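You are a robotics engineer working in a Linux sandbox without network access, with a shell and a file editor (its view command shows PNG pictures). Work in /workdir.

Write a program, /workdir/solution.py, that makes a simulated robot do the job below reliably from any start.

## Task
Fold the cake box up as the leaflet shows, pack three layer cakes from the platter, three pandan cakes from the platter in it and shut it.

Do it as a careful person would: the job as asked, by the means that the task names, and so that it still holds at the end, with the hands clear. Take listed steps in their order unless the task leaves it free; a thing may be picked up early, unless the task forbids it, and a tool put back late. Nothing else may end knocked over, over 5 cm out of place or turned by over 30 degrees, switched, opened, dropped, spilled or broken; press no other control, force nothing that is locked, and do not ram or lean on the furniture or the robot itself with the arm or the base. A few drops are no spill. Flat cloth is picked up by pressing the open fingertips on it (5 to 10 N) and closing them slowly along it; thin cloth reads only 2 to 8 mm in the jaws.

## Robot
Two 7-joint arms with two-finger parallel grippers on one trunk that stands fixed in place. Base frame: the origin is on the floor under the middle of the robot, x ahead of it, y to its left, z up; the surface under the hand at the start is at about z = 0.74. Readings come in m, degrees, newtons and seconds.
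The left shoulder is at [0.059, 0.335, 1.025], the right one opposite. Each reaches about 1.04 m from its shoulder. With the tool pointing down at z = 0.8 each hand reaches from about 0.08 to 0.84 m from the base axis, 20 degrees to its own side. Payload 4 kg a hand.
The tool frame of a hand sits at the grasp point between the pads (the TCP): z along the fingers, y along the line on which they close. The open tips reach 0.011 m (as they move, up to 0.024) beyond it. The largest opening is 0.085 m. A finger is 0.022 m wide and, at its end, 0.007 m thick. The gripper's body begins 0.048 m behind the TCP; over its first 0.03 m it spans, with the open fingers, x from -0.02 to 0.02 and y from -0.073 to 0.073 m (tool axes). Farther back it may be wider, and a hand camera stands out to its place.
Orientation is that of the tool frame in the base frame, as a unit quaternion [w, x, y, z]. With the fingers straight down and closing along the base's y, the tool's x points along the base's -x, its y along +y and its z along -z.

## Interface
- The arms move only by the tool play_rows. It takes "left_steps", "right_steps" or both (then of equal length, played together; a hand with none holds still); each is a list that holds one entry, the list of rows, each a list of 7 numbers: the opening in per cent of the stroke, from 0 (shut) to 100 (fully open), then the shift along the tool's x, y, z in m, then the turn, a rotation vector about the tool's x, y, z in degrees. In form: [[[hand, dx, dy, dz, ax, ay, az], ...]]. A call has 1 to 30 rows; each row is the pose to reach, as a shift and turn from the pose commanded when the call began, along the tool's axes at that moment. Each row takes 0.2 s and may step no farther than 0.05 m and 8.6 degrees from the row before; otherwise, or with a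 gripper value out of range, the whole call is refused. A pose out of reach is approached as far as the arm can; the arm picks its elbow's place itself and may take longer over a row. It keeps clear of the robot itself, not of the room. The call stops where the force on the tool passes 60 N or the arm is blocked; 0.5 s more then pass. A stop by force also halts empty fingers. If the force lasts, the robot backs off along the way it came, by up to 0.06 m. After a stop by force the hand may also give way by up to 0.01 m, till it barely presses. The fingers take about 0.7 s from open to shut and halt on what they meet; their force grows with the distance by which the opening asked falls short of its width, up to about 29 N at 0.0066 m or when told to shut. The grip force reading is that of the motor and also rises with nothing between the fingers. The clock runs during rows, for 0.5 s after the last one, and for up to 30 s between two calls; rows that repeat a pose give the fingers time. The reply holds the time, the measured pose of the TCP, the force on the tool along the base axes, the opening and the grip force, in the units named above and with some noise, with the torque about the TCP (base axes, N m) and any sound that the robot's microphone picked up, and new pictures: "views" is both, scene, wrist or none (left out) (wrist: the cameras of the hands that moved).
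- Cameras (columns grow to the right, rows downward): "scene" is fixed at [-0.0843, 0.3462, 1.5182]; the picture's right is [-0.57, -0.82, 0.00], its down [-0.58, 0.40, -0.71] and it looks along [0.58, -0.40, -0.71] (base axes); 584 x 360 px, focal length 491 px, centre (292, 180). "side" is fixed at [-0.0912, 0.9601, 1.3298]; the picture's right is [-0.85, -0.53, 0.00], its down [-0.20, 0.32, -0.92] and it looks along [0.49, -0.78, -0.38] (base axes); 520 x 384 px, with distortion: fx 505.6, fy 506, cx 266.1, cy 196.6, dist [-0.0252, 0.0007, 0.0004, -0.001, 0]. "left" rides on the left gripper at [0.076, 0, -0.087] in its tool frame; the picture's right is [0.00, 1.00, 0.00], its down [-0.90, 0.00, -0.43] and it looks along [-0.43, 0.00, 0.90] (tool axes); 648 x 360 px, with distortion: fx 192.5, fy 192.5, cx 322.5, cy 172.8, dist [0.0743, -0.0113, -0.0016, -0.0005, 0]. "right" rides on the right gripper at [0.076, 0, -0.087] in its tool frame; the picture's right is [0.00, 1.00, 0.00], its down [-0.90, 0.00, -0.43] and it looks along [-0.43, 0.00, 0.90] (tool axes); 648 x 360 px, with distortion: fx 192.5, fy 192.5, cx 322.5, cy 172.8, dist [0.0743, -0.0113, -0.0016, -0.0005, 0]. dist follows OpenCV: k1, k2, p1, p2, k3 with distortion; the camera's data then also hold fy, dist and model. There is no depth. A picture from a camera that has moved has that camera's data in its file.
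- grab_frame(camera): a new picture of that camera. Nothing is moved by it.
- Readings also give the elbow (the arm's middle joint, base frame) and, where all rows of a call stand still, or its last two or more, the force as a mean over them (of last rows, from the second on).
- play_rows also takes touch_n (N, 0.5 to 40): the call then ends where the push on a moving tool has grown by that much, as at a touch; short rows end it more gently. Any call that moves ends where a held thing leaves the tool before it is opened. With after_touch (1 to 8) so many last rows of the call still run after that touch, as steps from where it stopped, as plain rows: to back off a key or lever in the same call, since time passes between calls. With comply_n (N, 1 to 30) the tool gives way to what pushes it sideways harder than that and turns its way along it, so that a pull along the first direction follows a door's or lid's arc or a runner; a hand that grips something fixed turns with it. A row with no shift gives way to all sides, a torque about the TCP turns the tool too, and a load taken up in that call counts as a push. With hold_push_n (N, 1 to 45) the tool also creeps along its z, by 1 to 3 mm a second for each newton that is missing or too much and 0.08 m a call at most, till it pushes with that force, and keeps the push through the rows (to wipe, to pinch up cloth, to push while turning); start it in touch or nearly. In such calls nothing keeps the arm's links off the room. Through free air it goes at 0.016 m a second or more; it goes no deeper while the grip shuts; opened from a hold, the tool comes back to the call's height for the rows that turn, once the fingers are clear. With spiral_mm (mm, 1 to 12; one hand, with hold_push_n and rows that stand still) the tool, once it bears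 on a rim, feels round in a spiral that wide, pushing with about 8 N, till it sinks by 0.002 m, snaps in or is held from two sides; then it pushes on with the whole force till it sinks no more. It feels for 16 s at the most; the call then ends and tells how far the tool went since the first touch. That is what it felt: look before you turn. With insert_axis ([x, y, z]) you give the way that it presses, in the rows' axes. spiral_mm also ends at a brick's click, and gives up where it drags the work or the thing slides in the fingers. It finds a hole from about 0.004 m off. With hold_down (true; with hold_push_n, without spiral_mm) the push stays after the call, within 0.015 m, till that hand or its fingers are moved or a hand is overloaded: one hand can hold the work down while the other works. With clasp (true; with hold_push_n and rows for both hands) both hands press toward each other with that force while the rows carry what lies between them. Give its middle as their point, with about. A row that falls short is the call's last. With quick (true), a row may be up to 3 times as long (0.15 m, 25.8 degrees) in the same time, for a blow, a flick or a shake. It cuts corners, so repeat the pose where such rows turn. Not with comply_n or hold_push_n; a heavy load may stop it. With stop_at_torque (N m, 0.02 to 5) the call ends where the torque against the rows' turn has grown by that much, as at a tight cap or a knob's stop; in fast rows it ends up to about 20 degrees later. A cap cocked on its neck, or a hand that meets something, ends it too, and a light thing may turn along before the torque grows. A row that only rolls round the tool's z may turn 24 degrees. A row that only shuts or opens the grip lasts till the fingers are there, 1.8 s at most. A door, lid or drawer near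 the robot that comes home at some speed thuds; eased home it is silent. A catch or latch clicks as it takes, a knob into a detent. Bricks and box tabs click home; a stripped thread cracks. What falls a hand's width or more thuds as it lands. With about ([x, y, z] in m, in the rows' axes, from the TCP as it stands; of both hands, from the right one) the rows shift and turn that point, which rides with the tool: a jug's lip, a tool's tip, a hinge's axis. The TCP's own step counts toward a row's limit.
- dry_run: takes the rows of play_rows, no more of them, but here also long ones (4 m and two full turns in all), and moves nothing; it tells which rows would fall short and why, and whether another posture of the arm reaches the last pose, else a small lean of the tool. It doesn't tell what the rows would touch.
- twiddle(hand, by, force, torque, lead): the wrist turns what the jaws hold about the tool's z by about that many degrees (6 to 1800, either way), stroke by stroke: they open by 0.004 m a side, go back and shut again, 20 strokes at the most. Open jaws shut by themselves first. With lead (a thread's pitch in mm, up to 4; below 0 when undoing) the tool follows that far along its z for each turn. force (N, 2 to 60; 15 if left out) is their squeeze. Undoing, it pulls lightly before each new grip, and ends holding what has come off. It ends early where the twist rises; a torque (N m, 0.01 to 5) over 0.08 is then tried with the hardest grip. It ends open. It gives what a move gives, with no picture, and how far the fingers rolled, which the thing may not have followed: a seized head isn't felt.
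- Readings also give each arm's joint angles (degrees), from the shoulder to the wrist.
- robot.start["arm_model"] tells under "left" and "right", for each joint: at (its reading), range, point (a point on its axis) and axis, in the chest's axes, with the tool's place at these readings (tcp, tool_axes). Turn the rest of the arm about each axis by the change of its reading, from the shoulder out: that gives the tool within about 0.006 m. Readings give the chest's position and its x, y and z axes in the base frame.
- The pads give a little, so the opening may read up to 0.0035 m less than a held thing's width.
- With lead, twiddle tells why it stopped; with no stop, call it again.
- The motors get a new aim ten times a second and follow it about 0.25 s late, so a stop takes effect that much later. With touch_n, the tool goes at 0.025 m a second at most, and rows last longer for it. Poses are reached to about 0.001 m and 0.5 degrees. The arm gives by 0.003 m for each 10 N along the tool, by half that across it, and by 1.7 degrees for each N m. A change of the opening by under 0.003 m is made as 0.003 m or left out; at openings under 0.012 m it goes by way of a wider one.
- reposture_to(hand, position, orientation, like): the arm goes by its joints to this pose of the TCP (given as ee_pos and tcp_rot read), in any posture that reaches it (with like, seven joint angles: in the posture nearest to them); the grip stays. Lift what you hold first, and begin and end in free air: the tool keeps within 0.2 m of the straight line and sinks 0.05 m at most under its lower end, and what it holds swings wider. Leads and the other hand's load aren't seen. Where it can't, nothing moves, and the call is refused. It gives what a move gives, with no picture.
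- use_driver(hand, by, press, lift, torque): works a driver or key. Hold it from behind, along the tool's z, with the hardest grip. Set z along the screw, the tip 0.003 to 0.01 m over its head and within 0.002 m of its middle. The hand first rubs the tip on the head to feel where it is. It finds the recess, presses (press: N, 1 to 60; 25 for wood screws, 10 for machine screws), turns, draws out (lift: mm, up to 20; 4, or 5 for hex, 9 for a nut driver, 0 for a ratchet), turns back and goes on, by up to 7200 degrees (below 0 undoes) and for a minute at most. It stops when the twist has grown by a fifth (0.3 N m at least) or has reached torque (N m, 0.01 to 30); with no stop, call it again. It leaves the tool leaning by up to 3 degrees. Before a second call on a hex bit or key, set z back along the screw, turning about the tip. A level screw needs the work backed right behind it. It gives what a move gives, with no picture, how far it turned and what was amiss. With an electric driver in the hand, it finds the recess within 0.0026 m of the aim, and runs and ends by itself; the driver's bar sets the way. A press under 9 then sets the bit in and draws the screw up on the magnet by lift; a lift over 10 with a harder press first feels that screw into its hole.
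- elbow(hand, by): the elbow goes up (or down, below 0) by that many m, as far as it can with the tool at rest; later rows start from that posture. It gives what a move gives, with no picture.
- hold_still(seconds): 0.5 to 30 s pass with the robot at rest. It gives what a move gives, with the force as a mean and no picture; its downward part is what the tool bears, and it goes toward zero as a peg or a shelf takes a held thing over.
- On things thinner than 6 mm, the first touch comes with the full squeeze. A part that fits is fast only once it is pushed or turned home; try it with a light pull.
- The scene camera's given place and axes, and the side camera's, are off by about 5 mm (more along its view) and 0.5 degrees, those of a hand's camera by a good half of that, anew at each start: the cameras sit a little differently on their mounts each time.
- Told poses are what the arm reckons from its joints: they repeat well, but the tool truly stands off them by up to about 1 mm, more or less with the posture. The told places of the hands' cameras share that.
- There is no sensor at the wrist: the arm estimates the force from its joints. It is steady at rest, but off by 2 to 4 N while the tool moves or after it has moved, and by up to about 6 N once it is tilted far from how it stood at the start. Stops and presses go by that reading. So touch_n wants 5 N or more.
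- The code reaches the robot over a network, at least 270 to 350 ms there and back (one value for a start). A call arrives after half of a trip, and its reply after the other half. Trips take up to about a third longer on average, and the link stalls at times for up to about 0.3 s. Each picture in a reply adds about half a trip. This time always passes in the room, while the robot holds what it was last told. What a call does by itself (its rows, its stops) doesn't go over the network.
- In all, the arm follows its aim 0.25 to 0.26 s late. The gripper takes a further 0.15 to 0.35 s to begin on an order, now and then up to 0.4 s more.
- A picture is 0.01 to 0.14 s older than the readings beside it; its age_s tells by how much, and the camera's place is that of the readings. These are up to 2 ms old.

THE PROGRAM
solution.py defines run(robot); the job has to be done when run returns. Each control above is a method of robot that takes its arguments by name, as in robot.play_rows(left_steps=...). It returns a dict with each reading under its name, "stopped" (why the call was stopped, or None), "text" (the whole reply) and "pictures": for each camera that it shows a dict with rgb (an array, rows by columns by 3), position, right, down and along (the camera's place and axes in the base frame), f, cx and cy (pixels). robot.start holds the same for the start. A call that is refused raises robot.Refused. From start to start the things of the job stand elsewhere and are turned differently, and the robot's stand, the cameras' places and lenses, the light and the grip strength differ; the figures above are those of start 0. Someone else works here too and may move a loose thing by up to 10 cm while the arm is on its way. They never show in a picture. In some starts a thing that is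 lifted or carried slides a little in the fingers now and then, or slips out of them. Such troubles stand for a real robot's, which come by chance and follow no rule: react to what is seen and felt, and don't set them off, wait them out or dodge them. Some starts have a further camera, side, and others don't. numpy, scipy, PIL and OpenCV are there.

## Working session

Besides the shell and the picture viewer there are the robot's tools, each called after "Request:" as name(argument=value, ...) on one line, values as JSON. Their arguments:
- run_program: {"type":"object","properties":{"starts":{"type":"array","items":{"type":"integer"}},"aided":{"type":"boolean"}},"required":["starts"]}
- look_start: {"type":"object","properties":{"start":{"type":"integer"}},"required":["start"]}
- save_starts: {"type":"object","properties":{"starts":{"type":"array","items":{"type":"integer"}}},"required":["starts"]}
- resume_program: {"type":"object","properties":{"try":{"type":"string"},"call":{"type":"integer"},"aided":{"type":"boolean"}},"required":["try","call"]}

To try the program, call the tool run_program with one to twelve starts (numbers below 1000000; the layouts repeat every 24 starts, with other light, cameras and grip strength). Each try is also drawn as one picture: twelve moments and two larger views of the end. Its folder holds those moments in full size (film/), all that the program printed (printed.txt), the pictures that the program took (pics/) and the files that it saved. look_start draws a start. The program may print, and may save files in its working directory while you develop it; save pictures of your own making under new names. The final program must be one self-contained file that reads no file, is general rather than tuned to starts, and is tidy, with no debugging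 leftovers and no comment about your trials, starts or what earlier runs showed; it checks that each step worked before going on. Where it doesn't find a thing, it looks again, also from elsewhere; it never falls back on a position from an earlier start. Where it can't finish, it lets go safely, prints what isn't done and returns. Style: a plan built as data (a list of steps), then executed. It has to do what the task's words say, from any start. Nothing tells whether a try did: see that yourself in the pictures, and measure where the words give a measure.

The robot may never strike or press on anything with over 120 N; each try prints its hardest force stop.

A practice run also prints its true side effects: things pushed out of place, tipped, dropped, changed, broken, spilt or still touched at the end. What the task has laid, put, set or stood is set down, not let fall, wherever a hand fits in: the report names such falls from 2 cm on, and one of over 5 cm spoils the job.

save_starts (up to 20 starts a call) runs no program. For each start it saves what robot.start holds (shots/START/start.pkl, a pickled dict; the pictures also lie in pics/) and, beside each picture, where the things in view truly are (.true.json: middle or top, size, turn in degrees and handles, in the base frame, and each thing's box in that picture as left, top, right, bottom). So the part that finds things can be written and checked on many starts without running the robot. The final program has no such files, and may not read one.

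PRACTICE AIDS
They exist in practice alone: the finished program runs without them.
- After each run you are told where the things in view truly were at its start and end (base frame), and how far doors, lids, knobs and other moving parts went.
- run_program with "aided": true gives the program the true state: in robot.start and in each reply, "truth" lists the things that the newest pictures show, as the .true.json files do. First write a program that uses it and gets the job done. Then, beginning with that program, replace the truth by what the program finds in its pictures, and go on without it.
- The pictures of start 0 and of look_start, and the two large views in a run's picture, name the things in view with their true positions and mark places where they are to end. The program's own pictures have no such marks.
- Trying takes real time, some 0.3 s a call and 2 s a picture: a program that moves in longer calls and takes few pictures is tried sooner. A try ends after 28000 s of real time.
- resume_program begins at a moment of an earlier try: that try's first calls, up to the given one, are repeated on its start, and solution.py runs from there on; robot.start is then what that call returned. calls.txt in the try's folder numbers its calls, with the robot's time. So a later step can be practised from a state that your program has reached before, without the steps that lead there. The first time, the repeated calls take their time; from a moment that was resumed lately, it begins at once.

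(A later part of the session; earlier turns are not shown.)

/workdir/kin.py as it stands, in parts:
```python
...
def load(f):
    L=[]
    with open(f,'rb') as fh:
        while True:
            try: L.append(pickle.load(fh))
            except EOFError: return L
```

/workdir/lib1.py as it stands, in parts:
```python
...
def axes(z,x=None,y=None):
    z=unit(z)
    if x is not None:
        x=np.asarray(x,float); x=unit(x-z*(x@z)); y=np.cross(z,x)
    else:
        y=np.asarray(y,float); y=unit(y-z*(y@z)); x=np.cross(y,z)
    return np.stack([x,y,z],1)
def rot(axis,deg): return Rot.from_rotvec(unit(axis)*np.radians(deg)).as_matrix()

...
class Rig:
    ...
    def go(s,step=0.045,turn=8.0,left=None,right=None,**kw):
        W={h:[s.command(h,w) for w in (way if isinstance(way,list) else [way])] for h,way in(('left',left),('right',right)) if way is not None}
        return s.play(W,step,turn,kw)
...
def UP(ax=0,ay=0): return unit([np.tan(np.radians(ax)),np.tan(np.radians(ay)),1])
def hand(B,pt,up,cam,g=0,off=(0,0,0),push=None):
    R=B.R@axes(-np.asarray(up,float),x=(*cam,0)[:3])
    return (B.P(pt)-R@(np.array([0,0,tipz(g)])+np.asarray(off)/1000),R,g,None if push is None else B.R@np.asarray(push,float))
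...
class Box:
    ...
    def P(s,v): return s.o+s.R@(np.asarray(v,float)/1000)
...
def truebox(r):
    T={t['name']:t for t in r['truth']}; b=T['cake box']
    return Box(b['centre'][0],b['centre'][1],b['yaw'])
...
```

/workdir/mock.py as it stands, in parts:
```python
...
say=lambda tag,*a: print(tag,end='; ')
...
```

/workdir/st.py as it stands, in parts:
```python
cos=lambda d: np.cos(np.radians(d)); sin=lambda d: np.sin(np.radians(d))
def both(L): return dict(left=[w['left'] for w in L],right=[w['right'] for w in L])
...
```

```bash
cd /workdir; cat >> st.py <<'EOF'

def PIN(B,z,w,f=None): return hand(B,[0,-73,z],UP(0,0),[1,0],w/0.85,push=f)
def pinch(g,B):
    g.go(left=[PIN(B,110,50)]); g.go(left=[PIN(B,20,50)],step=0.02); g.go(left=[PIN(B,20,0)]*4); print('pinch',g.last['left_width'])
def unpinch(g,B):
    g.go(left=[PIN(B,20,45)]*4); g.go(left=[PIN(B,120,45)],views='both'); say('unpinch',g,B)
    return truebox(g.last)
def wings(g,B):
    K=('RW','LW','LID','BW'); H,L=87.3,41.2
    def W(x,z,f=0,ov=0,dn=0): return dict(left=hand(B,[x,209,z],UP(-ov,0),[1,0],45,(-11,0,0),(-f,0,-dn)),right=hand(B,[-x,209,z],UP(ov,0),[-1,0],45,(-11,0,0),(f,0,-dn)))
    A=lambda th,f,low=0: W(H+L*cos(th)-f*0.08,L*sin(th)-low,f)
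    g.go(right=[(B.P([-100,250,200]),None)]); g.go(right=W(143,110)['right']); g.go(left=[(B.P([150,0,160]),None),W(143,110)['left']],views='both')
    g.go(**W(143,10)); g.go(**both([W(143,-0.5),W(128,-0.5),A(0,24,0.5)]),step=0.004,views='both'); say('clamp',g,B,*K)
    for th,f in ((12,24),(24,22),(35,18)): g.go(**A(th,f,0.5),step=0.003); say(f'th{th}',g,B,*K)
    g.go(**both([A(25,3),W(138,12),W(138,0)]),step=0.005); say('rel',g,B,*K)
    g.go(**both([W(127,0),A(25,12,11),A(35,10,12),A(50,6,13)]),step=0.004); say('50',g,B,*K)
    C=lambda th,rad=31,dn=0: W(H+rad*cos(th)+1.5*sin(th),1.5+rad*sin(th)-1.5*cos(th),4*sin(th),-max(0,th-90)/6,dn)
    for ths in ((70,90),(105,120),(135,150),(162,)): g.go(**both([C(t) for t in ths]),step=0.006); say(f'th{ths[-1]}',g,B,*K)
    for th,dn in ((172,8),(180,15)):
        g.go(**both([C(th,31,dn)]*2),step=0.004); say(f'flat{th}',g,B,*K)
        g.go(**both([C(150),C(120),C(100),W(105,35)]),step=0.012,views='both'); say('rel',g,B,*K)
        if th<180: g.go(**both([C(t) for t in (90,105,120,135,150,162)]),step=0.008)
    g.go(**W(125,120),views='both'); say('rel',g,B,*K)
    return truebox(g.last)
def flap(g,B):
    K=('FL','RW','LW','LID','BW'); H,L=268,39
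    def W(y,z,f=0,ov=0,dn=0): return hand(B,[0,y,z],UP(0,-ov),[0,-1],45,(11,0,0),(0,-f,-dn))
    A=lambda th,f,low=0: W(H+L*cos(th)-f*0.08,L*sin(th)-low,f)
    g.go(left=[(B.P([120,0,160]),None)]); pinch(g,B)
    g.go(right=[W(322,110)],views='both'); g.go(right=W(322,10)); g.go(right=[W(322,-0.5),W(307,-0.5),A(0,20,0.5)],left=[PIN(B,20,0)]*2+[PIN(B,20,0,(0,20,0))],step=0.004); say('clamp',g,B,*K)
    for th,f in ((12,20),(24,18),(35,16)): g.go(right=A(th,f,0.5),step=0.003); say(f'th{th}',g,B,*K)
    g.go(right=[A(25,3),W(316,12),W(316,0)],left=PIN(B,20,0),step=0.005); say('rel',g,B,*K)
    g.go(right=[W(305,0),A(25,14,11),A(35,12,12),A(50,8,13)],left=[PIN(B,20,0),PIN(B,20,0,(0,12,0))],step=0.004); say('50',g,B,*K)
    C=lambda th,rad=30,dn=0: W(H+rad*cos(th)+1.5*sin(th),1.5+rad*sin(th)-1.5*cos(th),6*sin(th),-max(0,th-90)/9,dn)
    for ths in ((70,90),(105,120),(135,150),(162,)): g.go(right=[C(t) for t in ths],left=PIN(B,20,0,(0,6*sin(ths[-1]),0)),step=0.006); say(f'th{ths[-1]}',g,B,*K)
    g.go(right=[C(180,30,20)]*12,step=0.004); say(f'flat',g,B,*K)
    g.go(right=[C(150),C(120),C(100),W(285,35)],step=0.012); g.go(right=W(300,100),views='both'); say('rel',g,B,*K)
EOF
cat > e1.py <<'EOF'
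def main(robot):
    g=Rig(robot); B=truebox(robot.start)
    g.go(right=[(B.P([-100,150,200]),None)])
    pinch(g,B)
    T=Box(0.44,-0.09,180)
    g.go(left=PIN(T,20,0),step=0.015,turn=3)
    B=unpinch(g,T)
    B=wings(g,B)
    flap(g,B)
EOF
cat lib1.py st.py e1.py > solution.py; cat mock.py; python3 mock.py 038 96 2>&1 | tail -40
```

```text
import sys,pickle,numpy as np
exec(open('/workdir/solution.py').read())
from kin import load
class M:
    def __init__(s,st): s.start=st; s.st=dict(st); s.n=0; s.t=0
    def play_rows(s,**k):
        s.n+=1
        for h in('left','right'):
            if h+'_steps' in k:
                rows=np.array(k[h+'_steps'][0]); assert len(rows)<=30
                d=np.diff(np.vstack([np.zeros(7),rows]),axis=0); assert np.linalg.norm(d[:,1:4],axis=1).max()<=0.0501
                Q=Rot.from_rotvec(np.vstack([np.zeros(3),rows[:,4:]]),degrees=True); assert np.degrees((Q[:-1].inv()*Q[1:]).magnitude()).max()<=8.6
                r=rows[-1]; R=quat_R(s.st[h+'_tcp_rot'])
                s.st[h+'_ee_pos']=np.array(s.st[h+'_ee_pos'])+R@r[1:4]; s.st[h+'_tcp_rot']=R_quat(R@Rot.from_rotvec(r[4:],degrees=True).as_matrix()); n=len(rows)
        s.t+=n*0.2+0.8; s.st['stopped']=None; return dict(s.st)
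    def grab_frame(s,camera): return dict(pictures={camera:dict(rgb=np.zeros((2,2,3),np.uint8))})
    def __getattr__(s,n): return lambda **k: dict(s.st)
st=load(f'/workdir/runs/{sys.argv[1]}_start0/log.pkl')[int(sys.argv[2])-1]['r']
import os; os.chdir('/tmp')
say=lambda tag,*a: print(tag,end='; ')
m=M(st); run(m); print('\ncalls',m.n,'time',m.t)
Traceback (most recent call last):
  File "/workdir/mock.py", line 18, in <module>
    st=load(f'/workdir/runs/{sys.argv[1]}_start0/log.pkl')[int(sys.argv[2])-1]['r']
       ~~~~~~~~~~~~~~~~~~~~~~~~~~~~~~~~~~~~~~~~~~~~~~~~~~~^^^^^^^^^^^^^^^^^^^^
IndexError: list index out of range
```

```bash
cd /workdir; python3 mock.py 038 0 2>&1 | tail -40
```

```text
pinch 0.0403
unpinch; clamp; th12; th24; th35; rel; 50; th90; th120; th150; th162; flat172; rel; flat180; rel; rel; pinch 0.0403
clamp; th12; th24; th35; rel; 50; th90; th120; th150; th162; flat; rel; 
calls 46 time 91.4
```

Request:
resume_program(try="038_start0", call=96, aided=true)

```text
start 0: the program ran to its end; ended at 259 s after 10 calls; force stops 0; side effects: none; picture: runs/039_start0/film.png
truly, at the start (base frame, m): cake box middle [0.507, -0.184, 0.741], turned -159.0 degrees; layer cake middle [0.502, 0.212, 0.755], turned -82.0 degrees; cake box inside top [0.507, -0.185, 0.743], turned -159.0 degrees; layer cake middle [0.363, 0.197, 0.755], turned -80.0 degrees; layer cake middle [0.433, 0.204, 0.755], turned -89.0 degrees; pandan cake middle [0.37, 0.127, 0.755], turned -84.0 degrees; pandan cake middle [0.51, 0.142, 0.755], turned 16.0 degrees; pandan cake middle [0.44, 0.135, 0.755], turned -34.0 degrees; platter middle [0.436, 0.171, 0.746], turned -84.0 degrees; cake box front wall middle [0.47, -0.089, 0.741], turned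 to -0.0 degrees (shut 90.0, open 0.0); cake box right front ear middle [0.362, -0.13, 0.741], turned to -0.0 degrees (shut 90.0, open 0.0); cake box wall top middle [0.46, -0.064, 0.741], turned to -0.0 degrees (shut 90.0, open 0.0); cake box right side middle [0.399, -0.226, 0.741], turned to 0.0 degrees (shut 90.0, open 0.0); cake box inner wall middle [0.45, -0.038, 0.741], turned to 0.0 degrees (shut 90.0, open 0.0); cake box left front ear middle [0.578, -0.046, 0.741], turned to -0.0 degrees (shut 90.0, open 0.0); cake box back wall middle [0.544, -0.278, 0.741], turned to -0.0 degrees (shut 90.0, open 0.0)
truly, at the end (base frame, m): cake box middle [0.44, -0.092, 0.742], turned -180.0 degrees; layer cake middle [0.502, 0.212, 0.755], turned -82.0 degrees; cake box inside top [0.44, -0.093, 0.743], turned -180.0 degrees; layer cake middle [0.363, 0.197, 0.755], turned -80.0 degrees; layer cake middle [0.433, 0.204, 0.755], turned -89.0 degrees; pandan cake middle [0.37, 0.127, 0.755], turned -84.0 degrees; pandan cake middle [0.51, 0.142, 0.755], turned 16.0 degrees; pandan cake middle [0.44, 0.135, 0.755], turned -34.0 degrees; cake box left lid wing middle [0.546, -0.292, 0.742], turned to 0.4 degrees (shut 90.0, open 0.0); cake box right lid wing middle [0.335, -0.292, 0.742], turned to 0.1 degrees (shut 90.0, open 0.0); cake box right back ear middle [0.376, -0.164, 0.766], turned to 91.5 degrees (shut 90.0, open 0.0); cake box left back ear middle [0.504, -0.164, 0.765], turned to 91.0 degrees (shut 90.0, open 0.0); cake box lid middle [0.44, -0.289, 0.741], turned to 0.0 degrees (shut 90.0, open 0.0); cake box right side middle [0.348, -0.092, 0.766], turned to 89.0 degrees (shut 90.0, open 0.0); cake box back wall middle [0.44, -0.193, 0.742], turned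 to -0.0 degrees (shut 90.0, open 0.0); cake box lid flap middle [0.44, -0.38, 0.742], turned to 0.0 degrees (shut 90.0, open 0.0)
truly, parts that move: cake box front wall turns from 90 (shut) to 0 (open) degrees: -0 at the start, -0 to 92.5 on the way, 89.5 at the end; cake box right front ear turns from 90 (shut) to 0 (open) degrees: -0 at the start, -0 to 114.5 on the way, 89.6 at the end; cake box wall top turns from 90 (shut) to 0 (open) degrees: -0 at the start, -0 to 84.2 on the way, 82.4 at the end; cake box right side turns from 90 (shut) to 0 (open) degrees: 0 at the start, 0 to 89.1 on the way, 89 at the end; cake box inner wall turns from 90 (shut) to 0 (open) degrees: 0 at the start, 0 to 121.9 on the way, 96.7 at the end; cake box left front ear turns from 90 (shut) to 0 (open) degrees: -0 at the start, -0 to 108.8 on the way, 89.6 at the end; cake box back wall turns from 90 (shut) to 0 (open) degrees: -0 at the start, -0.2 to -0 on the way, -0 at the end; cake box left side turns from 90 (shut) to 0 (open) degrees: 81.6 at the start, 81.6 to 91.9 on the way, 91.5 at the end
pinch 0.0096
unpinch  (-0 2 2 0 t0) l[-2,-2,0] r[0,0,-1]
ABORT OFF left [-0.0001  0.0455  0.0046] 0.4131639514332787 [54.8, 56.6, -36.9, 55.5, 31.3, 76.4, 94.4]
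```

```bash
cd /workdir; cat kin.py; python3 -c "
from kin import load
import numpy as np
L=load('runs/039_start0/log.pkl')
for e in L[-3:]:
    r=e['r']; print(r['text'][:1500]); print('---')
"
```

```text
import numpy as np,pickle
from scipy.spatial.transform import Rotation as Rot
class Kin:
    def __init__(s,start,h):
        m=start['arm_model'][h]; A=np.array(start['chest axes'],float).T; o=np.array(start['chest position'],float)
        s.at=np.array(m['at'],float); s.pt=o+np.array(m['point'])@A.T; s.ax=np.array(m['axis'])@A.T
        s.ax/=np.linalg.norm(s.ax,axis=1)[:,None]
        s.tcp=o+A@np.array(m['tcp']); s.R=Rot.from_matrix(A@np.array(m['tool_axes']).T).as_matrix(); s.range=np.array(m['range'])
    def fk(s,q):
        R=np.eye(3); t=np.zeros(3); P=[];W=[]
        for a,p,d in zip(s.ax,s.pt,np.radians(np.asarray(q)-s.at)):
            P.append(R@p+t); W.append(R@a)
            Q=Rot.from_rotvec(a*d).as_matrix(); t=t+R@(p-Q@p); R=R@Q
        return R@s.tcp+t,R@s.R,np.array(P),np.array(W)
    def jac(s,q):
        p,R,P,W=s.fk(q); return np.vstack([np.cross(W,p-P).T,W.T])
    def ik(s,p,R,q):
        q=np.array(q,float)
        for _ in range(60):
            p0,R0,P,W=s.fk(q); J=np.vstack([np.cross(W,p0-P).T,0.3*W.T])
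            e=np.r_[p-p0,0.3*Rot.from_matrix(R@R0.T).as_rotvec()]
            if np.linalg.norm(e)<1e-4: break
            d=np.degrees(J.T@np.linalg.solve(J@J.T+1e-4*np.eye(6),e)); d*=min(1,15/np.abs(d).max())
            q=np.clip(q+d,s.range[:,0],s.range[:,1])
        return q,np.linalg.norm(e)
def load(f):
    L=[]
    with open(f,'rb') as fh:
        while True:
            try: L.append(pickle.load(fh))
            except EOFError: return L
clock: 252.3
left_ee_pos: [0.4395, -0.0171, 0.8818]
left_tcp_rot: [0.001, 0.0, 1.0, 0.0]
left_wrist_force: [1.7, 1.5, -0.5]
left_ft_torque: [-0.18, 0.02, -0.06]
left_width: 0.0452
left_gripper_force: 0.0
left_joint angles: [19.3, 43.3, -40.6, 85.5, 30.4, 62.4, 113.6]
left_elbow: [0.332, 0.242, 1.3341]
right_ee_pos: [0.5405, -0.3422, 0.938]
right_tcp_rot: [0.097, 0.726, -0.67, -0.122]
right_wrist_force: [0.7, 0.0, -0.5]
right_ft_torque: [0.12, 0.06, 0.1]
right_width: 0.0
right_gripper_force: 23.3
right_joint angles: [13.2, 43.5, 30.5, 69.0, -17.7, 90.3, -69.4]
right_elbow: [0.3459, -0.27, 1.3281]
right joints allow a turn about the tool's z of: [130.0, -300.0]
chest position: [0.0001, 0.0, 1.025]
chest axes: [[1.0, 0.0, 0.0], [0.0, 1.0, 0.0], [0.0, 0.0, 1.0]]
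---
clock: 255.7
left_ee_pos: [0.4395, -0.017, 0.8819]
left_tcp_rot: [0.002, 0.0, 1.0, 0.0]
left_wrist_force: [1.8, 1.5, -0.1]
left_ft_torque: [-0.28, 0.08, -0.05]
left_width: 0.0452
left_gripper_force: 0.0
left_joint angles: [19.3, 43.3, -40.6, 85.6, 30.4, 62.4, 113.5]
left_elbow: [0.332, 0.242, 1.3341]
right_ee_pos: [0.5947, -0.3, 0.8719]
right_tcp_rot: [-0.001, 1.0, 0.004, 0.0]
right_wrist_force: [0.7, -0.7, 0.3]
right_ft_torque: [0.08, 0.02, 0.12]
right_width: 0.038
right_gripper_force: 0.0
right_joint angles: [8.3, 39.8, 9.1, 82.6, -7.0, 58.2, 3.0]
right_elbow: [0.328, -0.2959, 1.3481]
right joints allow a turn about the tool's z of: [210.0, -220.0]
chest position: [0.0001, 0.0, 1.025]
chest axes: [[1.0, 0.0, 0.0], [0.0, 1.0, 0.0], [0.0, 0.0, 1.0]]
---
clock: 258.1
left_ee_pos: [0.2859, -0.2555, 0.8776]
left_tcp_rot: [0.002, 0.0, 1.0, 0.003]
left_wrist_force: [2.0, 1.2, -1.4]
left_ft_torque: [-0.26, 0.25, -0.06]
left_width: 0.0383
left_gripper_force: 0.1
left_joint angles: [54.8, 56.6, -36.9, 55.5, 31.3, 76.4, 94.4]
left_elbow: [0.2669, 0.0481, 1.2589]
left hand out of reach, approached as far as the arm can: row 8 (row 8: the arm would meet the other arm; short by 0.004 m and 0.0 degrees)
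right_ee_pos: [0.5946, -0.2999, 0.8719]
right_tcp_rot: [-0.002, 1.0, 0.004, 0.0]
right_wrist_force: [0.4, -0.4, 0.0]
right_ft_torque: [0.07, -0.02, 0.09]
right_width: 0.038
right_gripper_force: 0.0
right_joint angles: [8.3, 39.7, 9.2, 82.6, -7.1, 58.2, 2.9]
right_elbow: [0.328, -0.2959, 1.3481]
left joints allow a turn about the tool's z of: [90.0, -20.0]
chest position: [0.0001, 0.0, 1.025]
chest axes: [[1.0, 0.0, 0.0], [0.0, 1.0, 0.0], [0.0, 0.0, 1.0]]
---
```

View /workdir/runs/039_start0/film.png

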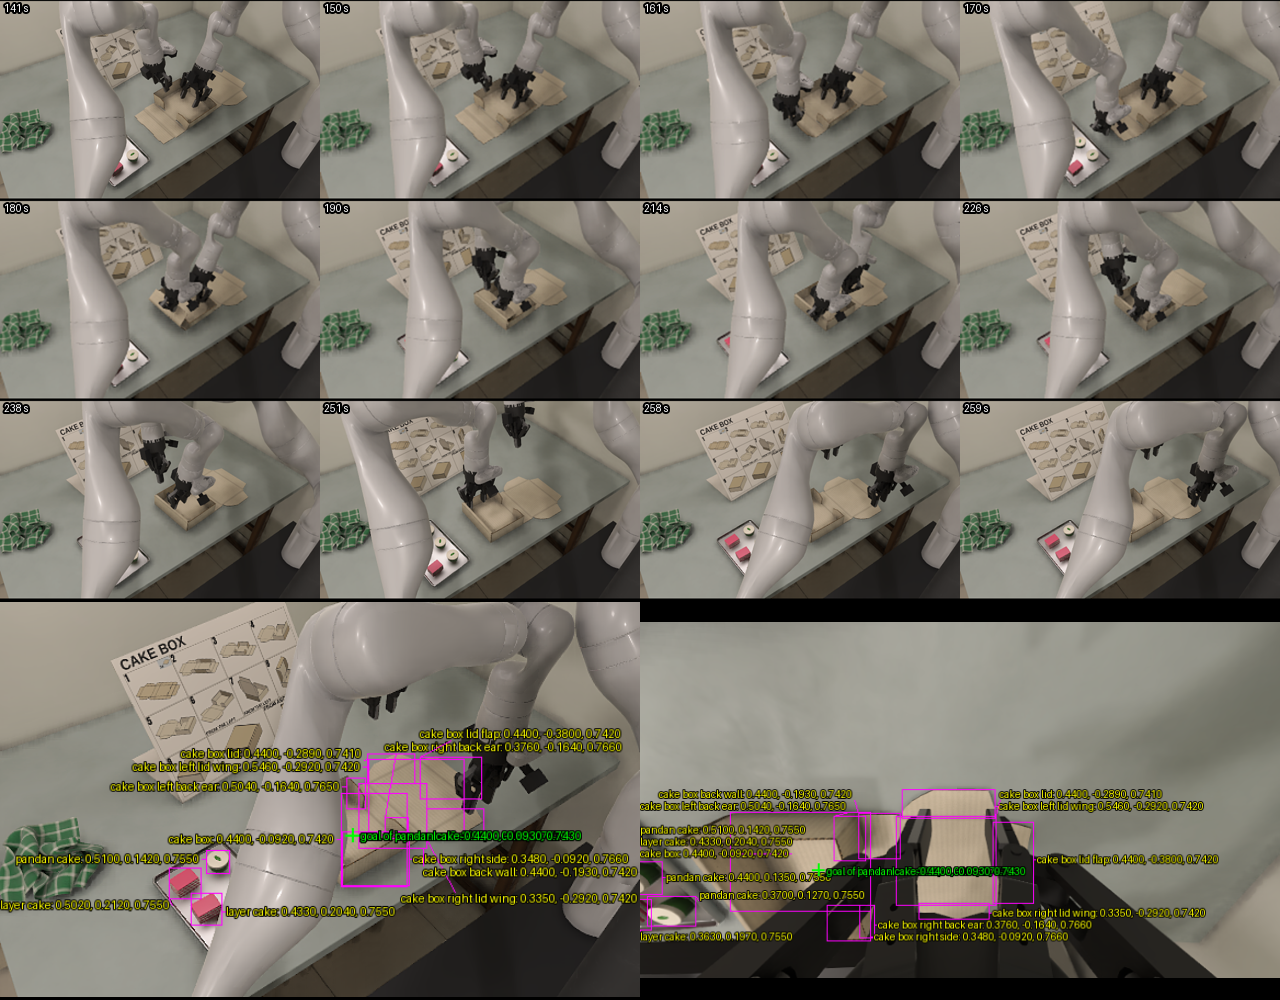

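```bash
cd /workdir; python3 - <<'EOF'
s=open('st.py').read()
i=s.index('def wings(g,B):'); j=s.index('def flap(g,B):')
s=s[:i]+'''def corner(B,c,n,up,cam,push=None):
    """shut fingers whose tip corner foremost along n lies at c"""
    R=axes(-np.asarray(up,float),x=(*cam,0)[:3])
    V=np.array([(a*11,b*7,0) for a in(1,-1) for b in(1,-1)])@R.T
    return hand(B,np.asarray(c)-V[np.argmax(V@np.asarray(n,float))],up,cam,0,push=push)
def wings(g,B):
    K=('RW','LW','LID','BW'); H,L=87.3,41.2
    def W(x,z,f=0,dn=0): return dict(left=corner(B,[x,209,z],(-1,0,-1),UP(0,-25),[1,0],(-f,0,-dn)),right=corner(B,[-x,209,z],(1,0,-1),UP(0,15),[-1,0],(f,0,-dn)))
    A=lambda th,f,low=0: W(H+L*cos(th)-f*0.08,L*sin(th)-low,f)
    g.go(right=W(143,110)['right']); g.go(left=[(B.P([150,0,160]),None),W(143,110)['left']],views='both')
    g.go(**W(143,10)); g.go(**both([W(143,-0.5),W(128,-0.5),A(0,24,0.5)]),step=0.004,views='both'); say('clamp',g,B,*K)
    for th,f in ((12,24),(24,22),(35,18)): g.go(**A(th,f,0.5),step=0.003); say(f'th{th}',g,B,*K)
    g.go(**both([A(25,3),W(138,12),W(138,0)]),step=0.005); say('rel',g,B,*K)
    g.go(**both([W(127,0),A(25,12,11),A(35,10,12),A(50,6,13)]),step=0.004); say('50',g,B,*K)
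    C=lambda th,rad=31,dn=0: W(H+rad*cos(th)+1.5*sin(th),1.5+rad*sin(th)-1.5*cos(th),4*sin(th),dn)
    for ths in ((70,90),(105,120),(135,150),(162,)): g.go(**both([C(t) for t in ths]),step=0.006); say(f'th{ths[-1]}',g,B,*K)
    for th,dn in ((172,8),(180,15)):
        g.go(**both([C(th,31,dn)]*2),step=0.004); say(f'flat{th}',g,B,*K)
        g.go(**both([C(150),C(120),C(100),W(105,35)]),step=0.012,views='both'); say('rel',g,B,*K)
        if th<180: g.go(**both([C(t) for t in (90,105,120,135,150,162)]),step=0.008)
    g.go(**W(125,120),views='both'); say('rel',g,B,*K)
    return truebox(g.last)
'''+s[j:]
open('st.py','w').write(s)
EOF
cat > e1.py <<'EOF'
def main(robot):
    g=Rig(robot); B=truebox(robot.start)
    B=wings(g,B)
    flap(g,B)
EOF
cat lib1.py st.py e1.py > solution.py; tail -12 runs/039_start0/calls.txt;  python3 mock.py 039 7 2>&1 | tail -40
```

```text
95 236.8 s play_rows
96 238.2 s play_rows
97 240.7 s play_rows
98 242.4 s play_rows
99 244.2 s play_rows
100 245.8 s play_rows
101 247.7 s play_rows
102 249.3 s play_rows
103 250.7 s play_rows
104 252.3 s play_rows
105 255.7 s play_rows
106 258.1 s play_rows
clamp; th12; th24; th35; rel; 50; th90; th120; th150; th162; flat172; rel; flat180; rel; rel; pinch 0.0452
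clamp; th12; th24; th35; rel; 50; th90; th120; th150; th162; flat; rel; 
calls 38 time 79.19999999999999
```

Request:
resume_program(try="039_start0", call=104, aided=true)

```text
start 0: the program ran to its end; ended at 340 s after 39 calls; force stops 0; side effects: cake box front is still touched; cake box inner is still touched; picture: runs/040_start0/film.png
truly, at the start (base frame, m): cake box middle [0.507, -0.184, 0.741], turned -159.0 degrees; layer cake middle [0.502, 0.212, 0.755], turned -82.0 degrees; cake box inside top [0.507, -0.185, 0.743], turned -159.0 degrees; layer cake middle [0.363, 0.197, 0.755], turned -80.0 degrees; layer cake middle [0.433, 0.204, 0.755], turned -89.0 degrees; pandan cake middle [0.37, 0.127, 0.755], turned -84.0 degrees; pandan cake middle [0.51, 0.142, 0.755], turned 16.0 degrees; pandan cake middle [0.44, 0.135, 0.755], turned -34.0 degrees; platter middle [0.436, 0.171, 0.746], turned -84.0 degrees; cake box front wall middle [0.47, -0.089, 0.741], turned to -0.0 degrees (shut 90.0, open 0.0); cake box right front ear middle [0.362, -0.13, 0.741], turned to -0.0 degrees (shut 90.0, open 0.0); cake box wall top middle [0.46, -0.064, 0.741], turned to -0.0 degrees (shut 90.0, open 0.0); cake box right side middle [0.399, -0.226, 0.741], turned to 0.0 degrees (shut 90.0, open 0.0); cake box inner wall middle [0.45, -0.038, 0.741], turned to 0.0 degrees (shut 90.0, open 0.0); cake box left front ear middle [0.578, -0.046, 0.741], turned to -0.0 degrees (shut 90.0, open 0.0); cake box back wall middle [0.544, -0.278, 0.741], turned to -0.0 degrees (shut 90.0, open 0.0)
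truly, at the end (base frame, m): cake box middle [0.443, -0.083, 0.742], turned -177.0 degrees; layer cake middle [0.502, 0.212, 0.755], turned -82.0 degrees; cake box inside top [0.443, -0.085, 0.743], turned -177.0 degrees; layer cake middle [0.363, 0.197, 0.755], turned -80.0 degrees; layer cake middle [0.433, 0.204, 0.755], turned -89.0 degrees; pandan cake middle [0.37, 0.127, 0.755], turned -84.0 degrees; pandan cake middle [0.51, 0.142, 0.755], turned 16.0 degrees; pandan cake middle [0.44, 0.135, 0.755], turned -34.0 degrees; cake box wall top middle [0.439, -0.01, 0.792], turned to 81.4 degrees (shut 90.0, open 0.0); cake box front wall middle [0.439, -0.006, 0.767], turned to 89.6 degrees (shut 90.0, open 0.0); cake box lid flap middle [0.458, -0.348, 0.761], turned to 98.9 degrees (shut 90.0, open 0.0); cake box left side middle [0.534, -0.078, 0.767], turned to 91.5 degrees (shut 90.0, open 0.0); cake box right side middle [0.351, -0.088, 0.767], turned to 89.0 degrees (shut 90.0, open 0.0); cake box left back ear middle [0.51, -0.152, 0.765], turned to 90.8 degrees (shut 90.0, open 0.0); cake box right back ear middle [0.383, -0.159, 0.767], turned to 91.3 degrees (shut 90.0, open 0.0); cake box lid middle [0.454, -0.28, 0.742], turned to 0.1 degrees (shut 90.0, open 0.0)
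truly, parts that move: cake box front wall turns from 90 (shut) to 0 (open) degrees: -0 at the start, -0 to 90.5 on the way, 89.6 at the end; cake box right front ear turns from 90 (shut) to 0 (open) degrees: -0 at the start, -0 to 89.6 on the way, 89.6 at the end; cake box wall top turns from 90 (shut) to 0 (open) degrees: -0 at the start, -0 to 84.1 on the way, 81.4 at the end; cake box right side turns from 90 (shut) to 0 (open) degrees: 0 at the start, 0 to 89 on the way, 89 at the end; cake box inner wall turns from 90 (shut) to 0 (open) degrees: 0 at the start, 0 to 98.1 on the way, 98.1 at the end; cake box left front ear turns from 90 (shut) to 0 (open) degrees: -0 at the start, -0 to -0 on the way, -0 at the end; cake box back wall turns from 90 (shut) to 0 (open) degrees: -0 at the start, -0 to -0 on the way, 0 at the end; cake box left side turns from 90 (shut) to 0 (open) degrees: 91.5 at the start, 91.5 to 91.5 on the way, 91.5 at the end
clamp RW=0.0 LW=0.6 LID=0.0 BW=-0.0 (3 -0 2 0 t0) l[22,1,-1] r[-22,,0,,1]
th12 RW=13.6 LW=13.0 LID=0.0 BW=-0.0 (3 -1 1 1 t0) l[22,-1,-2] r[-22,-1,,1]
th24 RW=34.4 LW=27.4 LID=0.0 BW=-0.0 (3 -1 2 1 t0) l[18,-2,5] r[-18,,0,,4]
th35 RW=12.1 LW=7.9 LID=0.0 BW=-0.0 (-4 -4 2 4 t0) l[-2,0,-2] r[0,1,0]
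rel RW=12.1 LW=2.9 LID=-0.1 BW=-0.0 (-4 -4 6 4 t3) l[-1,-1,-1] r[-1,1,3]
50 RW=12.2 LW=6.6 LID=0.0 BW=-0.0 (-3 -11 2 3 t0) l[-1,0,-1] r[0,0,-1]
th90 RW=12.2 LW=6.6 LID=0.0 BW=-0.0 (-3 -11 2 3 t0) l[-1,-1,-2] r[-1,0,0]
th120 RW=12.2 LW=6.6 LID=0.0 BW=-0.0 (-3 -11 2 3 t0) l[-1,1,-2] r[-2,1,0]
th150 RW=12.2 LW=6.6 LID=0.0 BW=-0.0 (-3 -11 2 3 t0) l[-3,1,-1] r[-1,1,0]
th162 RW=12.2 LW=6.6 LID=0.0 BW=-0.0 (-3 -11 2 3 t0) l[-1,0,0] r[0,1,-1]
flat172 RW=9.9 LW=6.6 LID=0.0 BW=-0.0 (-3 -11 2 3 t0) l[1,0,3] r[0,1,0]
rel RW=9.9 LW=6.6 LID=0.0 BW=-0.0 (-3 -11 2 3 t0) l[-2,1,-2] r[1,1,-1]
flat180 RW=4.6 LW=6.6 LID=0.0 BW=-0.0 (-3 -11 2 3 t0) l[-1,-4,17] r[2,1,11]
rel RW=9.5 LW=6.6 LID=0.0 BW=-0.0 (-3 -12 2 3 t0) l[-2,1,-1] r[1,0,-1]
rel RW=9.5 LW=6.6 LID=0.0 BW=-0.0 (-3 -12 2 3 t0) l[0,1,-1] r[-1,0,0]
pinch 0.0096
clamp FL=0.4 RW=None LW=None LID=0.0 BW=None (-0 -1 2 0 t0) l[-2,-22,,1] r[-1,22,-1]
th12 FL=2.0 RW=None LW=None LID=2.2 BW=None (-0 -1 2 0 t0) l[-3,-23,,1] r[0,21,-1]
th24 FL=2.6 RW=None LW=None LID=4.7 BW=None (-0 -2 2 0 t0) l[-2,-23,,1] r[0,23,2]
th35 FL=5.9 RW=None LW=None LID=6.1 BW=None (-0 -2 2 0 t0) l[-2,-24,,1] r[0,25,2]
rel FL=15.1 RW=None LW=None LID=0.0 BW=None (0 1 2 0 t0) l[-2,0,0] r[-1,1,-1]
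50 FL=47.7 RW=9.5 LW=6.6 LID=-0.0 BW=None (-0 -1 2 0 t0) l[-1,-12,,0] r[0,13,5]
th90 FL=96.2 RW=9.5 LW=6.6 LID=2.0 BW=None (0 3 2 0 t0) l[-1,-4,-1] r[-2,5,0]
th120 FL=126.9 RW=9.5 LW=6.6 LID=2.4 BW=None (0 2 2 0 t0) l[-2,-4,-2] r[0,5,0]
th150 FL=149.6 RW=9.5 LW=6.6 LID=0.0 BW=None (0 2 2 0 t0) l[-1,-4,-1] r[0,4,1]
th162 FL=160.3 RW=9.5 LW=6.6 LID=0.1 BW=None (0 2 2 0 t0) l[-1,-1,-1] r[1,3,2]
flat FL=172.0 RW=9.5 LW=6.6 LID=0.5 BW=None (1 2 2 0 t0) l[-2,1,-1] r[1,0,29]
rel FL=98.9 RW=None LW=None LID=0.1 BW=None (0 3 2 0 t0) l[-1,-1,-1] r[0,0,0]
```

```bash
cd /workdir; python3 - <<'EOF'
s=open('st.py').read()
i=s.index('def wings(g,B):')
s=s[:i]+'''def wings(g,B):
    K=('RW','LW','LID','BW'); H,L=87.3,41.2
    def W(x,z,f=0,dn=0): return dict(left=corner(B,[x,209,z],(-1,0,-1),UP(0,-25),[1,0],(-f,0,-dn)),right=corner(B,[-x,209,z],(1,0,-1),UP(0,15),[-1,0],(f,0,-dn)))
    A=lambda th,f,low=0: W(H+L*cos(th)-f*0.08,L*sin(th)-low,f)
    g.go(right=W(143,110)['right']); g.go(left=[(B.P([150,0,160]),None),W(143,110)['left']],views='both')
    g.go(**W(143,10)); g.go(**both([W(143,-0.5),W(128,-0.5),A(0,20,0.5)]),step=0.004,views='both'); say('clamp',g,B,*K)
    for th,f in ((11,20),(21,18)): g.go(**A(th,f,0.5),step=0.003); say(f'th{th}',g,B,*K)
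    g.go(**both([A(10,10,0.5),W(134,5),W(134,-0.5)]),step=0.004); say('rel',g,B,*K)
    g.go(**both([W(128,-0.5),A(8,16,6),A(25,16,6)]),step=0.004); say('25',g,B,*K)
    g.go(**both([A(35,14,11)]),step=0.004); say('35',g,B,*K)
    g.go(**both([A(50,8,18)]),step=0.004); say('50',g,B,*K)
    C=lambda th,rad=31,dn=0: W(H+rad*cos(th)+1.5*sin(th),1.5+rad*sin(th)-1.5*cos(th),4*sin(th),dn)
    g.go(**W(H+3,22,6),step=0.005); say('90',g,B,*K)
    for ths in ((105,120),(135,150),(162,)): g.go(**both([C(t) for t in ths]),step=0.006); say(f'th{ths[-1]}',g,B,*K)
    g.go(**both([C(172,31,14)]*6),step=0.004); say(f'flat',g,B,*K)
    g.go(**both([C(150),C(120),C(100),W(105,35)]),step=0.012,views='both'); say('rel',g,B,*K)
    g.go(**W(125,120),views='both'); say('rel',g,B,*K)
    return truebox(g.last)
def flap(g,B):
    K=('FL','RW','LW','LID','BW'); H,L=268,39
    def W(y,z,f=0,dn=0): return hand(B,[0,y,z],UP(0,0),[0,-1],45,(11,0,0),(0,-f,-dn))
    A=lambda th,f,low=0: W(H+L*cos(th)-f*0.08,L*sin(th)-low,f)
    Hd=lambda z,f=0,dn=0: hand(B,[0,165,z],UP(0,-28),[0,1],70,push=(0,f,-dn))
    g.go(right=[W(322,110)]); g.go(left=[Hd(130)],views='both'); g.go(left=Hd(15),right=W(322,10)); g.go(left=Hd(8,0,35),step=0.004)
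    g.go(right=[W(322,-0.5),W(307,-0.5),A(0,15,0.5)],left=[Hd(8,0,35)]*2+[Hd(8,8,35)],step=0.004,views='both'); say('clamp',g,B,*K)
    for th,f in ((11,15),(22,14)): g.go(right=A(th,f,0.5),step=0.003); say(f'th{th}',g,B,*K)
    g.go(right=[A(10,8,0.5),W(312,5),W(312,-0.5)],step=0.004); say('rel',g,B,*K)
    g.go(right=[W(307,-0.5),A(8,14,6),A(25,14,6),A(35,13,11),A(50,8,17)],step=0.004); say('50',g,B,*K)
    C=lambda th,rad=30,dn=0: W(H+rad*cos(th)+1.5*sin(th),1.5+rad*sin(th)-1.5*cos(th),6*sin(th),dn)
    for ths in ((90,),(105,120),(135,150),(162,)): g.go(right=[C(t) for t in ths],left=Hd(8,3,30),step=0.006); say(f'th{ths[-1]}',g,B,*K)
    g.go(right=[C(172,30,16)]*6,step=0.004); say(f'flat',g,B,*K)
    g.go(right=[C(150),C(120),C(100),W(285,35)],step=0.012); g.go(left=Hd(15),step=0.006); g.go(right=W(300,100),left=Hd(130),views='both'); say('rel',g,B,*K)
    return truebox(g.last)
def lidpush(B,b,l,lam,s=16,x=-30,f=0,out=0):
    a=b+l; d=np.array([cos(a),sin(a)]); n=np.array([sin(a),-cos(a)])
    c=np.array([76.5+48.8*cos(b),1.5+48.8*sin(b)])+144.2*d+(1.5+out)*n
    c=c-s*(np.array([sin(lam),cos(lam)]) if a+lam<90 else d)
    return hand(B,[x,*c],UP(0,lam),[0,-1],0,(11*min(1,max(0,(175-a+lam)/10)),0,0),push=(0,*(-f*n)))
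def lift(g,B):
    K=('BW','LID','FL','RW','LW')
    def P(z,w,pitch=0):
        p,R,gg,_=hand(B,[30,-73,z],UP(8,0),[1,0],w/0.85); Q=rot(B.R[:,0],pitch); o=B.P([0,-78,0])
        return (o+Q@(p-o),Q@R,gg)
    g.go(left=[P(110,50)],right=lidpush(B,11,0,35,out=-70)[:0]+(B.P([-30,340,120]),lidpush(B,11,0,35)[1],0)); g.go(left=[P(20,50)],step=0.02); g.go(left=[P(20,0)]*4); print('pinch',g.last['left_width'])
    p,R,_,_=lidpush(B,11,0,35)
    g.go(left=P(20,0,14),right=(p+B.R@[0,0.04,0],R,0),turn=3,views='both'); say('pitch',g,B,*K)
    g.go(right=(p,R,0),step=0.015); g.go(left=P(20,0),turn=3); say('under',g,B,*K)
    for L in (((20,2,35),(30,4,35),(42,6,35)),((55,8,35),(68,10,28)),((80,12,20),(90,14,14))):
        g.go(right=[lidpush(B,*a,f=1.5) for a in L],step=0.015,views='both'); say(f'b{L[-1][0]}',g,B,*K)
    g.go(right=[lidpush(B,*a) for a in ((75,10,20),(60,8,25),(45,5,25))],step=0.02,views='both'); say('back',g,B,*K)
    g.go(right=(B.P([-30,300,230]),None),left=[P(20,45)]*4); g.go(left=P(130,45),views='both'); say('free',g,B,*K)
    return truebox(g.last)
'''
open('st.py','w').write(s)
EOF
cat > e1.py <<'EOF'
def main(robot):
    g=Rig(robot); B=truebox(robot.start)
    B=wings(g,B)
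    B=flap(g,B)
    B=lift(g,B)
EOF
cat lib1.py st.py e1.py > solution.py; python3 mock.py 039 7 2>&1 | tail -40; python3 - <<'EOF'
import json,glob,collections
S=collections.Counter()
for k in range(24):
    for f in glob.glob(f'/workdir/shots/{k}/pics/*scene.true.json'):
        T=json.load(open(f)); T=T if isinstance(T,list) else T.get('things',T)
        for t in T:
            if t['name'] in('layer cake','pandan cake','platter'): S[(t['name'],tuple(t['size']))]+=1
print(S)
EOF
```

```text
clamp; th11; th21; rel; 25; 35; 50; 90; th120; th150; th162; flat; rel; rel; gap -9 row 10/11
ABORT hands would touch

calls 21 time 43.80000000000002
Counter({('layer cake', (0.042, 0.03, 0.022)): 72, ('pandan cake', (0.04, 0.039, 0.021)): 72, ('platter', (0.15, 0.24, 0.012)): 13})
```

```bash
cd /workdir; python3 - <<'EOF'
s=open('st.py').read()
s=s.replace("g.go(right=[W(322,110)]); g.go(left=[Hd(130)],views='both')","g.go(left=(B.P([120,90,170]),None)); g.go(right=[W(322,110)],left=[Hd(130)],views='both')")
open('st.py','w').write(s)
EOF
cat lib1.py st.py e1.py > solution.py; python3 mock.py 039 7 2>&1 | tail -40
```

```text
clamp; th11; th21; rel; 25; 35; 50; 90; th120; th150; th162; flat; rel; rel; gap -9 row 10/11
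ABORT hands would touch

calls 21 time 42.000000000000014
```

```bash
cd /workdir; python3 - <<'EOF'
s=open('st.py').read()
s=s.replace("def W(y,z,f=0,dn=0): return hand(B,[0,y,z],UP(0,0),[0,-1],45,(11,0,0),(0,-f,-dn))","def W(y,z,f=0,dn=0,ov=0): return hand(B,[0,y,z],UP(0,ov),[0,1],45,(-11,0,0),(0,-f,-dn))")
s=s.replace("hand(B,[0,165,z],UP(0,-28)","hand(B,[0,152,z],UP(0,-28)")
s=s.replace("""6*sin(th),dn)
    for ths in ((90,),(105,120),(135,150),(162,)): g.go(right=[C(t) for t in ths],left=Hd(8,3,30),step=0.006); say(f'th{ths[-1]}',g,B,*K)
    g.go(right=[C(172,30,16)]*6,step=0.004); say(f'flat',g,B,*K)
    g.go(right=[C(150),C(120),C(100),W(285,35)],step=0.012); g.go(left=Hd(15),step=0.006); g.go(right=W(300,100),left=Hd(130),views='both'); say('rel',g,B,*K)""",
"""6*sin(th),dn,max(0,min(th,150)-90)/4*(th<170))
    for ths in ((90,),(105,120),(135,150),(162,)): g.go(right=[C(t) for t in ths],left=Hd(8,3,30),step=0.006); say(f'th{ths[-1]}',g,B,*K)
    g.go(left=[Hd(15),(B.P([0,60,130]),None)],step=0.02)
    g.go(right=[C(172,30,16)]*6,step=0.004); say(f'flat',g,B,*K)
    g.go(right=[C(150),C(120),C(100),W(285,35)],step=0.012); g.go(right=W(300,100),views='both'); say('rel',g,B,*K)""")
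s=s.replace("return hand(B,[x,*c],UP(0,lam),[0,-1],0,(11*min(1,max(0,(175-a+lam)/10)),0,0),push=(0,*(-f*n)))","return hand(B,[x,*c],UP(0,lam),[0,1],0,(-11,0,0),push=(0,*(-f*n)))")
s=s.replace("right=lidpush(B,11,0,35,out=-70)[:0]+(B.P","right=(B.P")
open('st.py','w').write(s)
EOF
cat lib1.py st.py e1.py > solution.py; python3 mock.py 039 7 2>&1 | tail -40
```

```text
clamp; th11; th21; rel; 25; 35; 50; 90; th120; th150; th162; flat; rel; rel; clamp; th11; th22; rel; 50; th90; th120; th150; th162; flat; rel; pinch 0.0452
pitch; under; b42; b68; b90; back; free; 
calls 46 time 93.4
```

Request:
resume_program(try="039_start0", call=104, aided=true)

```text
start 0: the program ran to its end; ended at 359 s after 47 calls; force stops 0; side effects: none; picture: runs/041_start0/film.png
truly, at the start (base frame, m): cake box middle [0.507, -0.184, 0.741], turned -159.0 degrees; layer cake middle [0.502, 0.212, 0.755], turned -82.0 degrees; cake box inside top [0.507, -0.185, 0.743], turned -159.0 degrees; layer cake middle [0.363, 0.197, 0.755], turned -80.0 degrees; layer cake middle [0.433, 0.204, 0.755], turned -89.0 degrees; pandan cake middle [0.37, 0.127, 0.755], turned -84.0 degrees; pandan cake middle [0.51, 0.142, 0.755], turned 16.0 degrees; pandan cake middle [0.44, 0.135, 0.755], turned -34.0 degrees; platter middle [0.436, 0.171, 0.746], turned -84.0 degrees; cake box front wall middle [0.47, -0.089, 0.741], turned to -0.0 degrees (shut 90.0, open 0.0); cake box right front ear middle [0.362, -0.13, 0.741], turned to -0.0 degrees (shut 90.0, open 0.0); cake box wall top middle [0.46, -0.064, 0.741], turned to -0.0 degrees (shut 90.0, open 0.0); cake box right side middle [0.399, -0.226, 0.741], turned to 0.0 degrees (shut 90.0, open 0.0); cake box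 inner wall middle [0.45, -0.038, 0.741], turned to 0.0 degrees (shut 90.0, open 0.0); cake box left front ear middle [0.578, -0.046, 0.741], turned to -0.0 degrees (shut 90.0, open 0.0); cake box back wall middle [0.544, -0.278, 0.741], turned to -0.0 degrees (shut 90.0, open 0.0)
truly, at the end (base frame, m): cake box middle [0.424, -0.083, 0.741], turned 179.0 degrees; layer cake middle [0.502, 0.212, 0.755], turned -82.0 degrees; cake box inside top [0.424, -0.084, 0.743], turned 179.0 degrees; layer cake middle [0.363, 0.197, 0.755], turned -80.0 degrees; layer cake middle [0.433, 0.204, 0.755], turned -89.0 degrees; pandan cake middle [0.37, 0.127, 0.755], turned -84.0 degrees; pandan cake middle [0.51, 0.142, 0.755], turned 16.0 degrees; pandan cake middle [0.44, 0.135, 0.755], turned -34.0 degrees; cake box wall top middle [0.426, -0.009, 0.791], turned to 80.5 degrees (shut 90.0, open 0.0); cake box inner wall middle [0.426, -0.013, 0.768], turned to 98.5 degrees (shut 90.0, open 0.0); cake box front wall middle [0.426, -0.006, 0.766], turned to 89.5 degrees (shut 90.0, open 0.0); cake box lid flap middle [0.42, -0.301, 0.868], turned to 98.8 degrees (shut 90.0, open 0.0); cake box right side middle [0.333, -0.081, 0.766], turned to 89.0 degrees (shut 90.0, open 0.0); cake box left side middle [0.515, -0.084, 0.766], turned to 91.5 degrees (shut 90.0, open 0.0); cake box right back ear middle [0.359, -0.154, 0.766], turned to 91.3 degrees (shut 90.0, open 0.0); cake box lid middle [0.421, -0.257, 0.812], turned to 0.1 degrees (shut 90.0, open 0.0)
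truly, parts that move: cake box front wall turns from 90 (shut) to 0 (open) degrees: -0 at the start, -0 to 90.4 on the way, 89.5 at the end; cake box right front ear turns from 90 (shut) to 0 (open) degrees: -0 at the start, -0 to 89.9 on the way, 89.6 at the end; cake box wall top turns from 90 (shut) to 0 (open) degrees: -0 at the start, -0 to 82.4 on the way, 80.5 at the end; cake box right side turns from 90 (shut) to 0 (open) degrees: 0 at the start, 0 to 89 on the way, 89 at the end; cake box inner wall turns from 90 (shut) to 0 (open) degrees: 0 at the start, 0 to 98.5 on the way, 98.5 at the end; cake box left front ear turns from 90 (shut) to 0 (open) degrees: -0 at the start, -0 to -0 on the way, -0 at the end; cake box back wall turns from 90 (shut) to 0 (open) degrees: -0 at the start, -0.1 to -0 on the way, -0 at the end; cake box left side turns from 90 (shut) to 0 (open) degrees: 91.5 at the start, 91.5 to 91.5 on the way, 91.5 at the end
clamp RW=0.2 LW=1.1 LID=-0.0 BW=0.0 (2 -1 2 0 t0) l[19,0,-1] r[-18,-1,,0]
th11 RW=12.6 LW=11.6 LID=-0.0 BW=0.0 (3 -1 2 0 t0) l[18,-1,-1] r[-18,,0,,0]
th21 RW=24.6 LW=22.5 LID=0.0 BW=-0.1 (4 -1 2 1 t0) l[16,1,0] r[-16,-1,,1]
rel RW=2.3 LW=5.7 LID=-0.1 BW=-0.0 (9 -1 5 -1 t2) l[-1,-1,3] r[-1,0,0]
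25 RW=5.5 LW=5.8 LID=0.0 BW=-0.0 (13 -6 2 -1 t0) l[-1,-1,-1] r[-1,0,-1]
35 RW=5.5 LW=5.8 LID=0.0 BW=-0.0 (13 -6 2 -1 t0) l[-1,0,0] r[-1,1,-1]
50 RW=5.5 LW=5.8 LID=0.0 BW=-0.0 (13 -6 2 -1 t0) l[-1,0,1] r[-1,1,-1]
90 RW=5.5 LW=5.8 LID=0.0 BW=-0.0 (13 -6 2 -1 t0) l[-1,-1,-2] r[-1,1,0]
th120 RW=5.5 LW=5.8 LID=0.0 BW=-0.0 (13 -6 2 -1 t0) l[-1,1,-2] r[-1,0,-1]
th150 RW=5.5 LW=5.8 LID=0.0 BW=-0.0 (13 -6 2 -1 t0) l[-2,0,-2] r[0,1,-1]
th162 RW=5.5 LW=5.8 LID=0.0 BW=-0.0 (13 -6 2 -1 t0) l[-1,1,0] r[0,1,0]
flat RW=5.5 LW=5.8 LID=0.0 BW=-0.0 (13 -6 1 -1 t0) l[-1,0,6] r[0,1,4]
rel RW=5.5 LW=5.8 LID=0.0 BW=-0.0 (13 -6 2 -1 t0) l[-2,1,0] r[0,1,0]
rel RW=5.5 LW=5.8 LID=0.0 BW=-0.0 (13 -6 2 -1 t0) l[-2,2,-2] r[-1,-1,-1]
clamp FL=0.6 RW=5.5 LW=5.8 LID=0.1 BW=-0.1 (0 0 2 0 t0) l[-1,-10,34] r[0,21,-2]
th11 FL=11.8 RW=5.5 LW=5.8 LID=0.1 BW=-0.1 (0 0 2 0 t0) l[-1,-9,34] r[-1,20,-1]
th22 FL=22.9 RW=5.5 LW=5.8 LID=0.1 BW=-0.1 (0 0 2 0 t0) l[-1,-10,35] r[-1,19,1]
rel FL=8.0 RW=5.5 LW=5.8 LID=0.1 BW=-0.1 (0 0 2 0 t0) l[-1,-9,34] r[0,1,-1]
50 FL=36.2 RW=5.5 LW=5.8 LID=0.1 BW=-0.1 (0 0 2 0 t0) l[-1,-9,34] r[1,25,10]
th90 FL=94.2 RW=5.5 LW=5.8 LID=0.1 BW=-0.1 (0 0 2 0 t0) l[-2,-3,29] r[-1,4,-2]
th120 FL=121.9 RW=5.5 LW=5.8 LID=0.1 BW=-0.1 (0 0 2 0 t0) l[-2,-3,28] r[1,3,2]
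th150 FL=147.9 RW=5.5 LW=5.8 LID=0.1 BW=-0.1 (0 0 2 0 t0) l[-2,-3,28] r[0,2,2]
th162 FL=158.9 RW=5.6 LW=5.8 LID=0.1 BW=-0.1 (0 0 2 0 t0) l[-2,-3,28] r[-1,1,3]
flat FL=172.0 RW=5.6 LW=5.8 LID=-0.0 BW=-0.0 (1 0 2 0 t0) l[-1,1,-3] r[0,0,17]
rel FL=99.0 RW=None LW=None LID=0.0 BW=-0.0 (2 -5 2 0 t0) l[0,0,-2] r[0,1,-1]
pinch 0.0096
pitch BW=None LID=-0.4 FL=98.9 RW=None LW=None (1 -1 20 0 t13) l[-2,0,-1] r[0,0,1]
under BW=None LID=5.5 FL=98.8 RW=None LW=5.8 (-0 2 2 0 t0) l[-2,-2,-1] r[0,1,0]
b42 BW=None LID=13.1 FL=98.8 RW=None LW=5.8 (-0 2 4 0 t1) l[-2,-1,-1] r[1,1,-1]
b68 BW=None LID=11.2 FL=98.8 RW=None LW=5.8 (-0 2 3 0 t1) l[-4,-1,-2] r[0,1,-1]
b90 BW=None LID=13.2 FL=98.8 RW=None LW=5.8 (-0 1 3 0 t1) l[-2,-1,-2] r[-1,2,-1]
back BW=None LID=1.8 FL=98.8 RW=None LW=5.8 (1 2 2 0 t0) l[-2,0,0] r[0,0,-1]
free BW=None LID=0.1 FL=98.8 RW=None LW=None (1 2 1 0 t0) l[-2,-1,-2] r[0,0,0]
```

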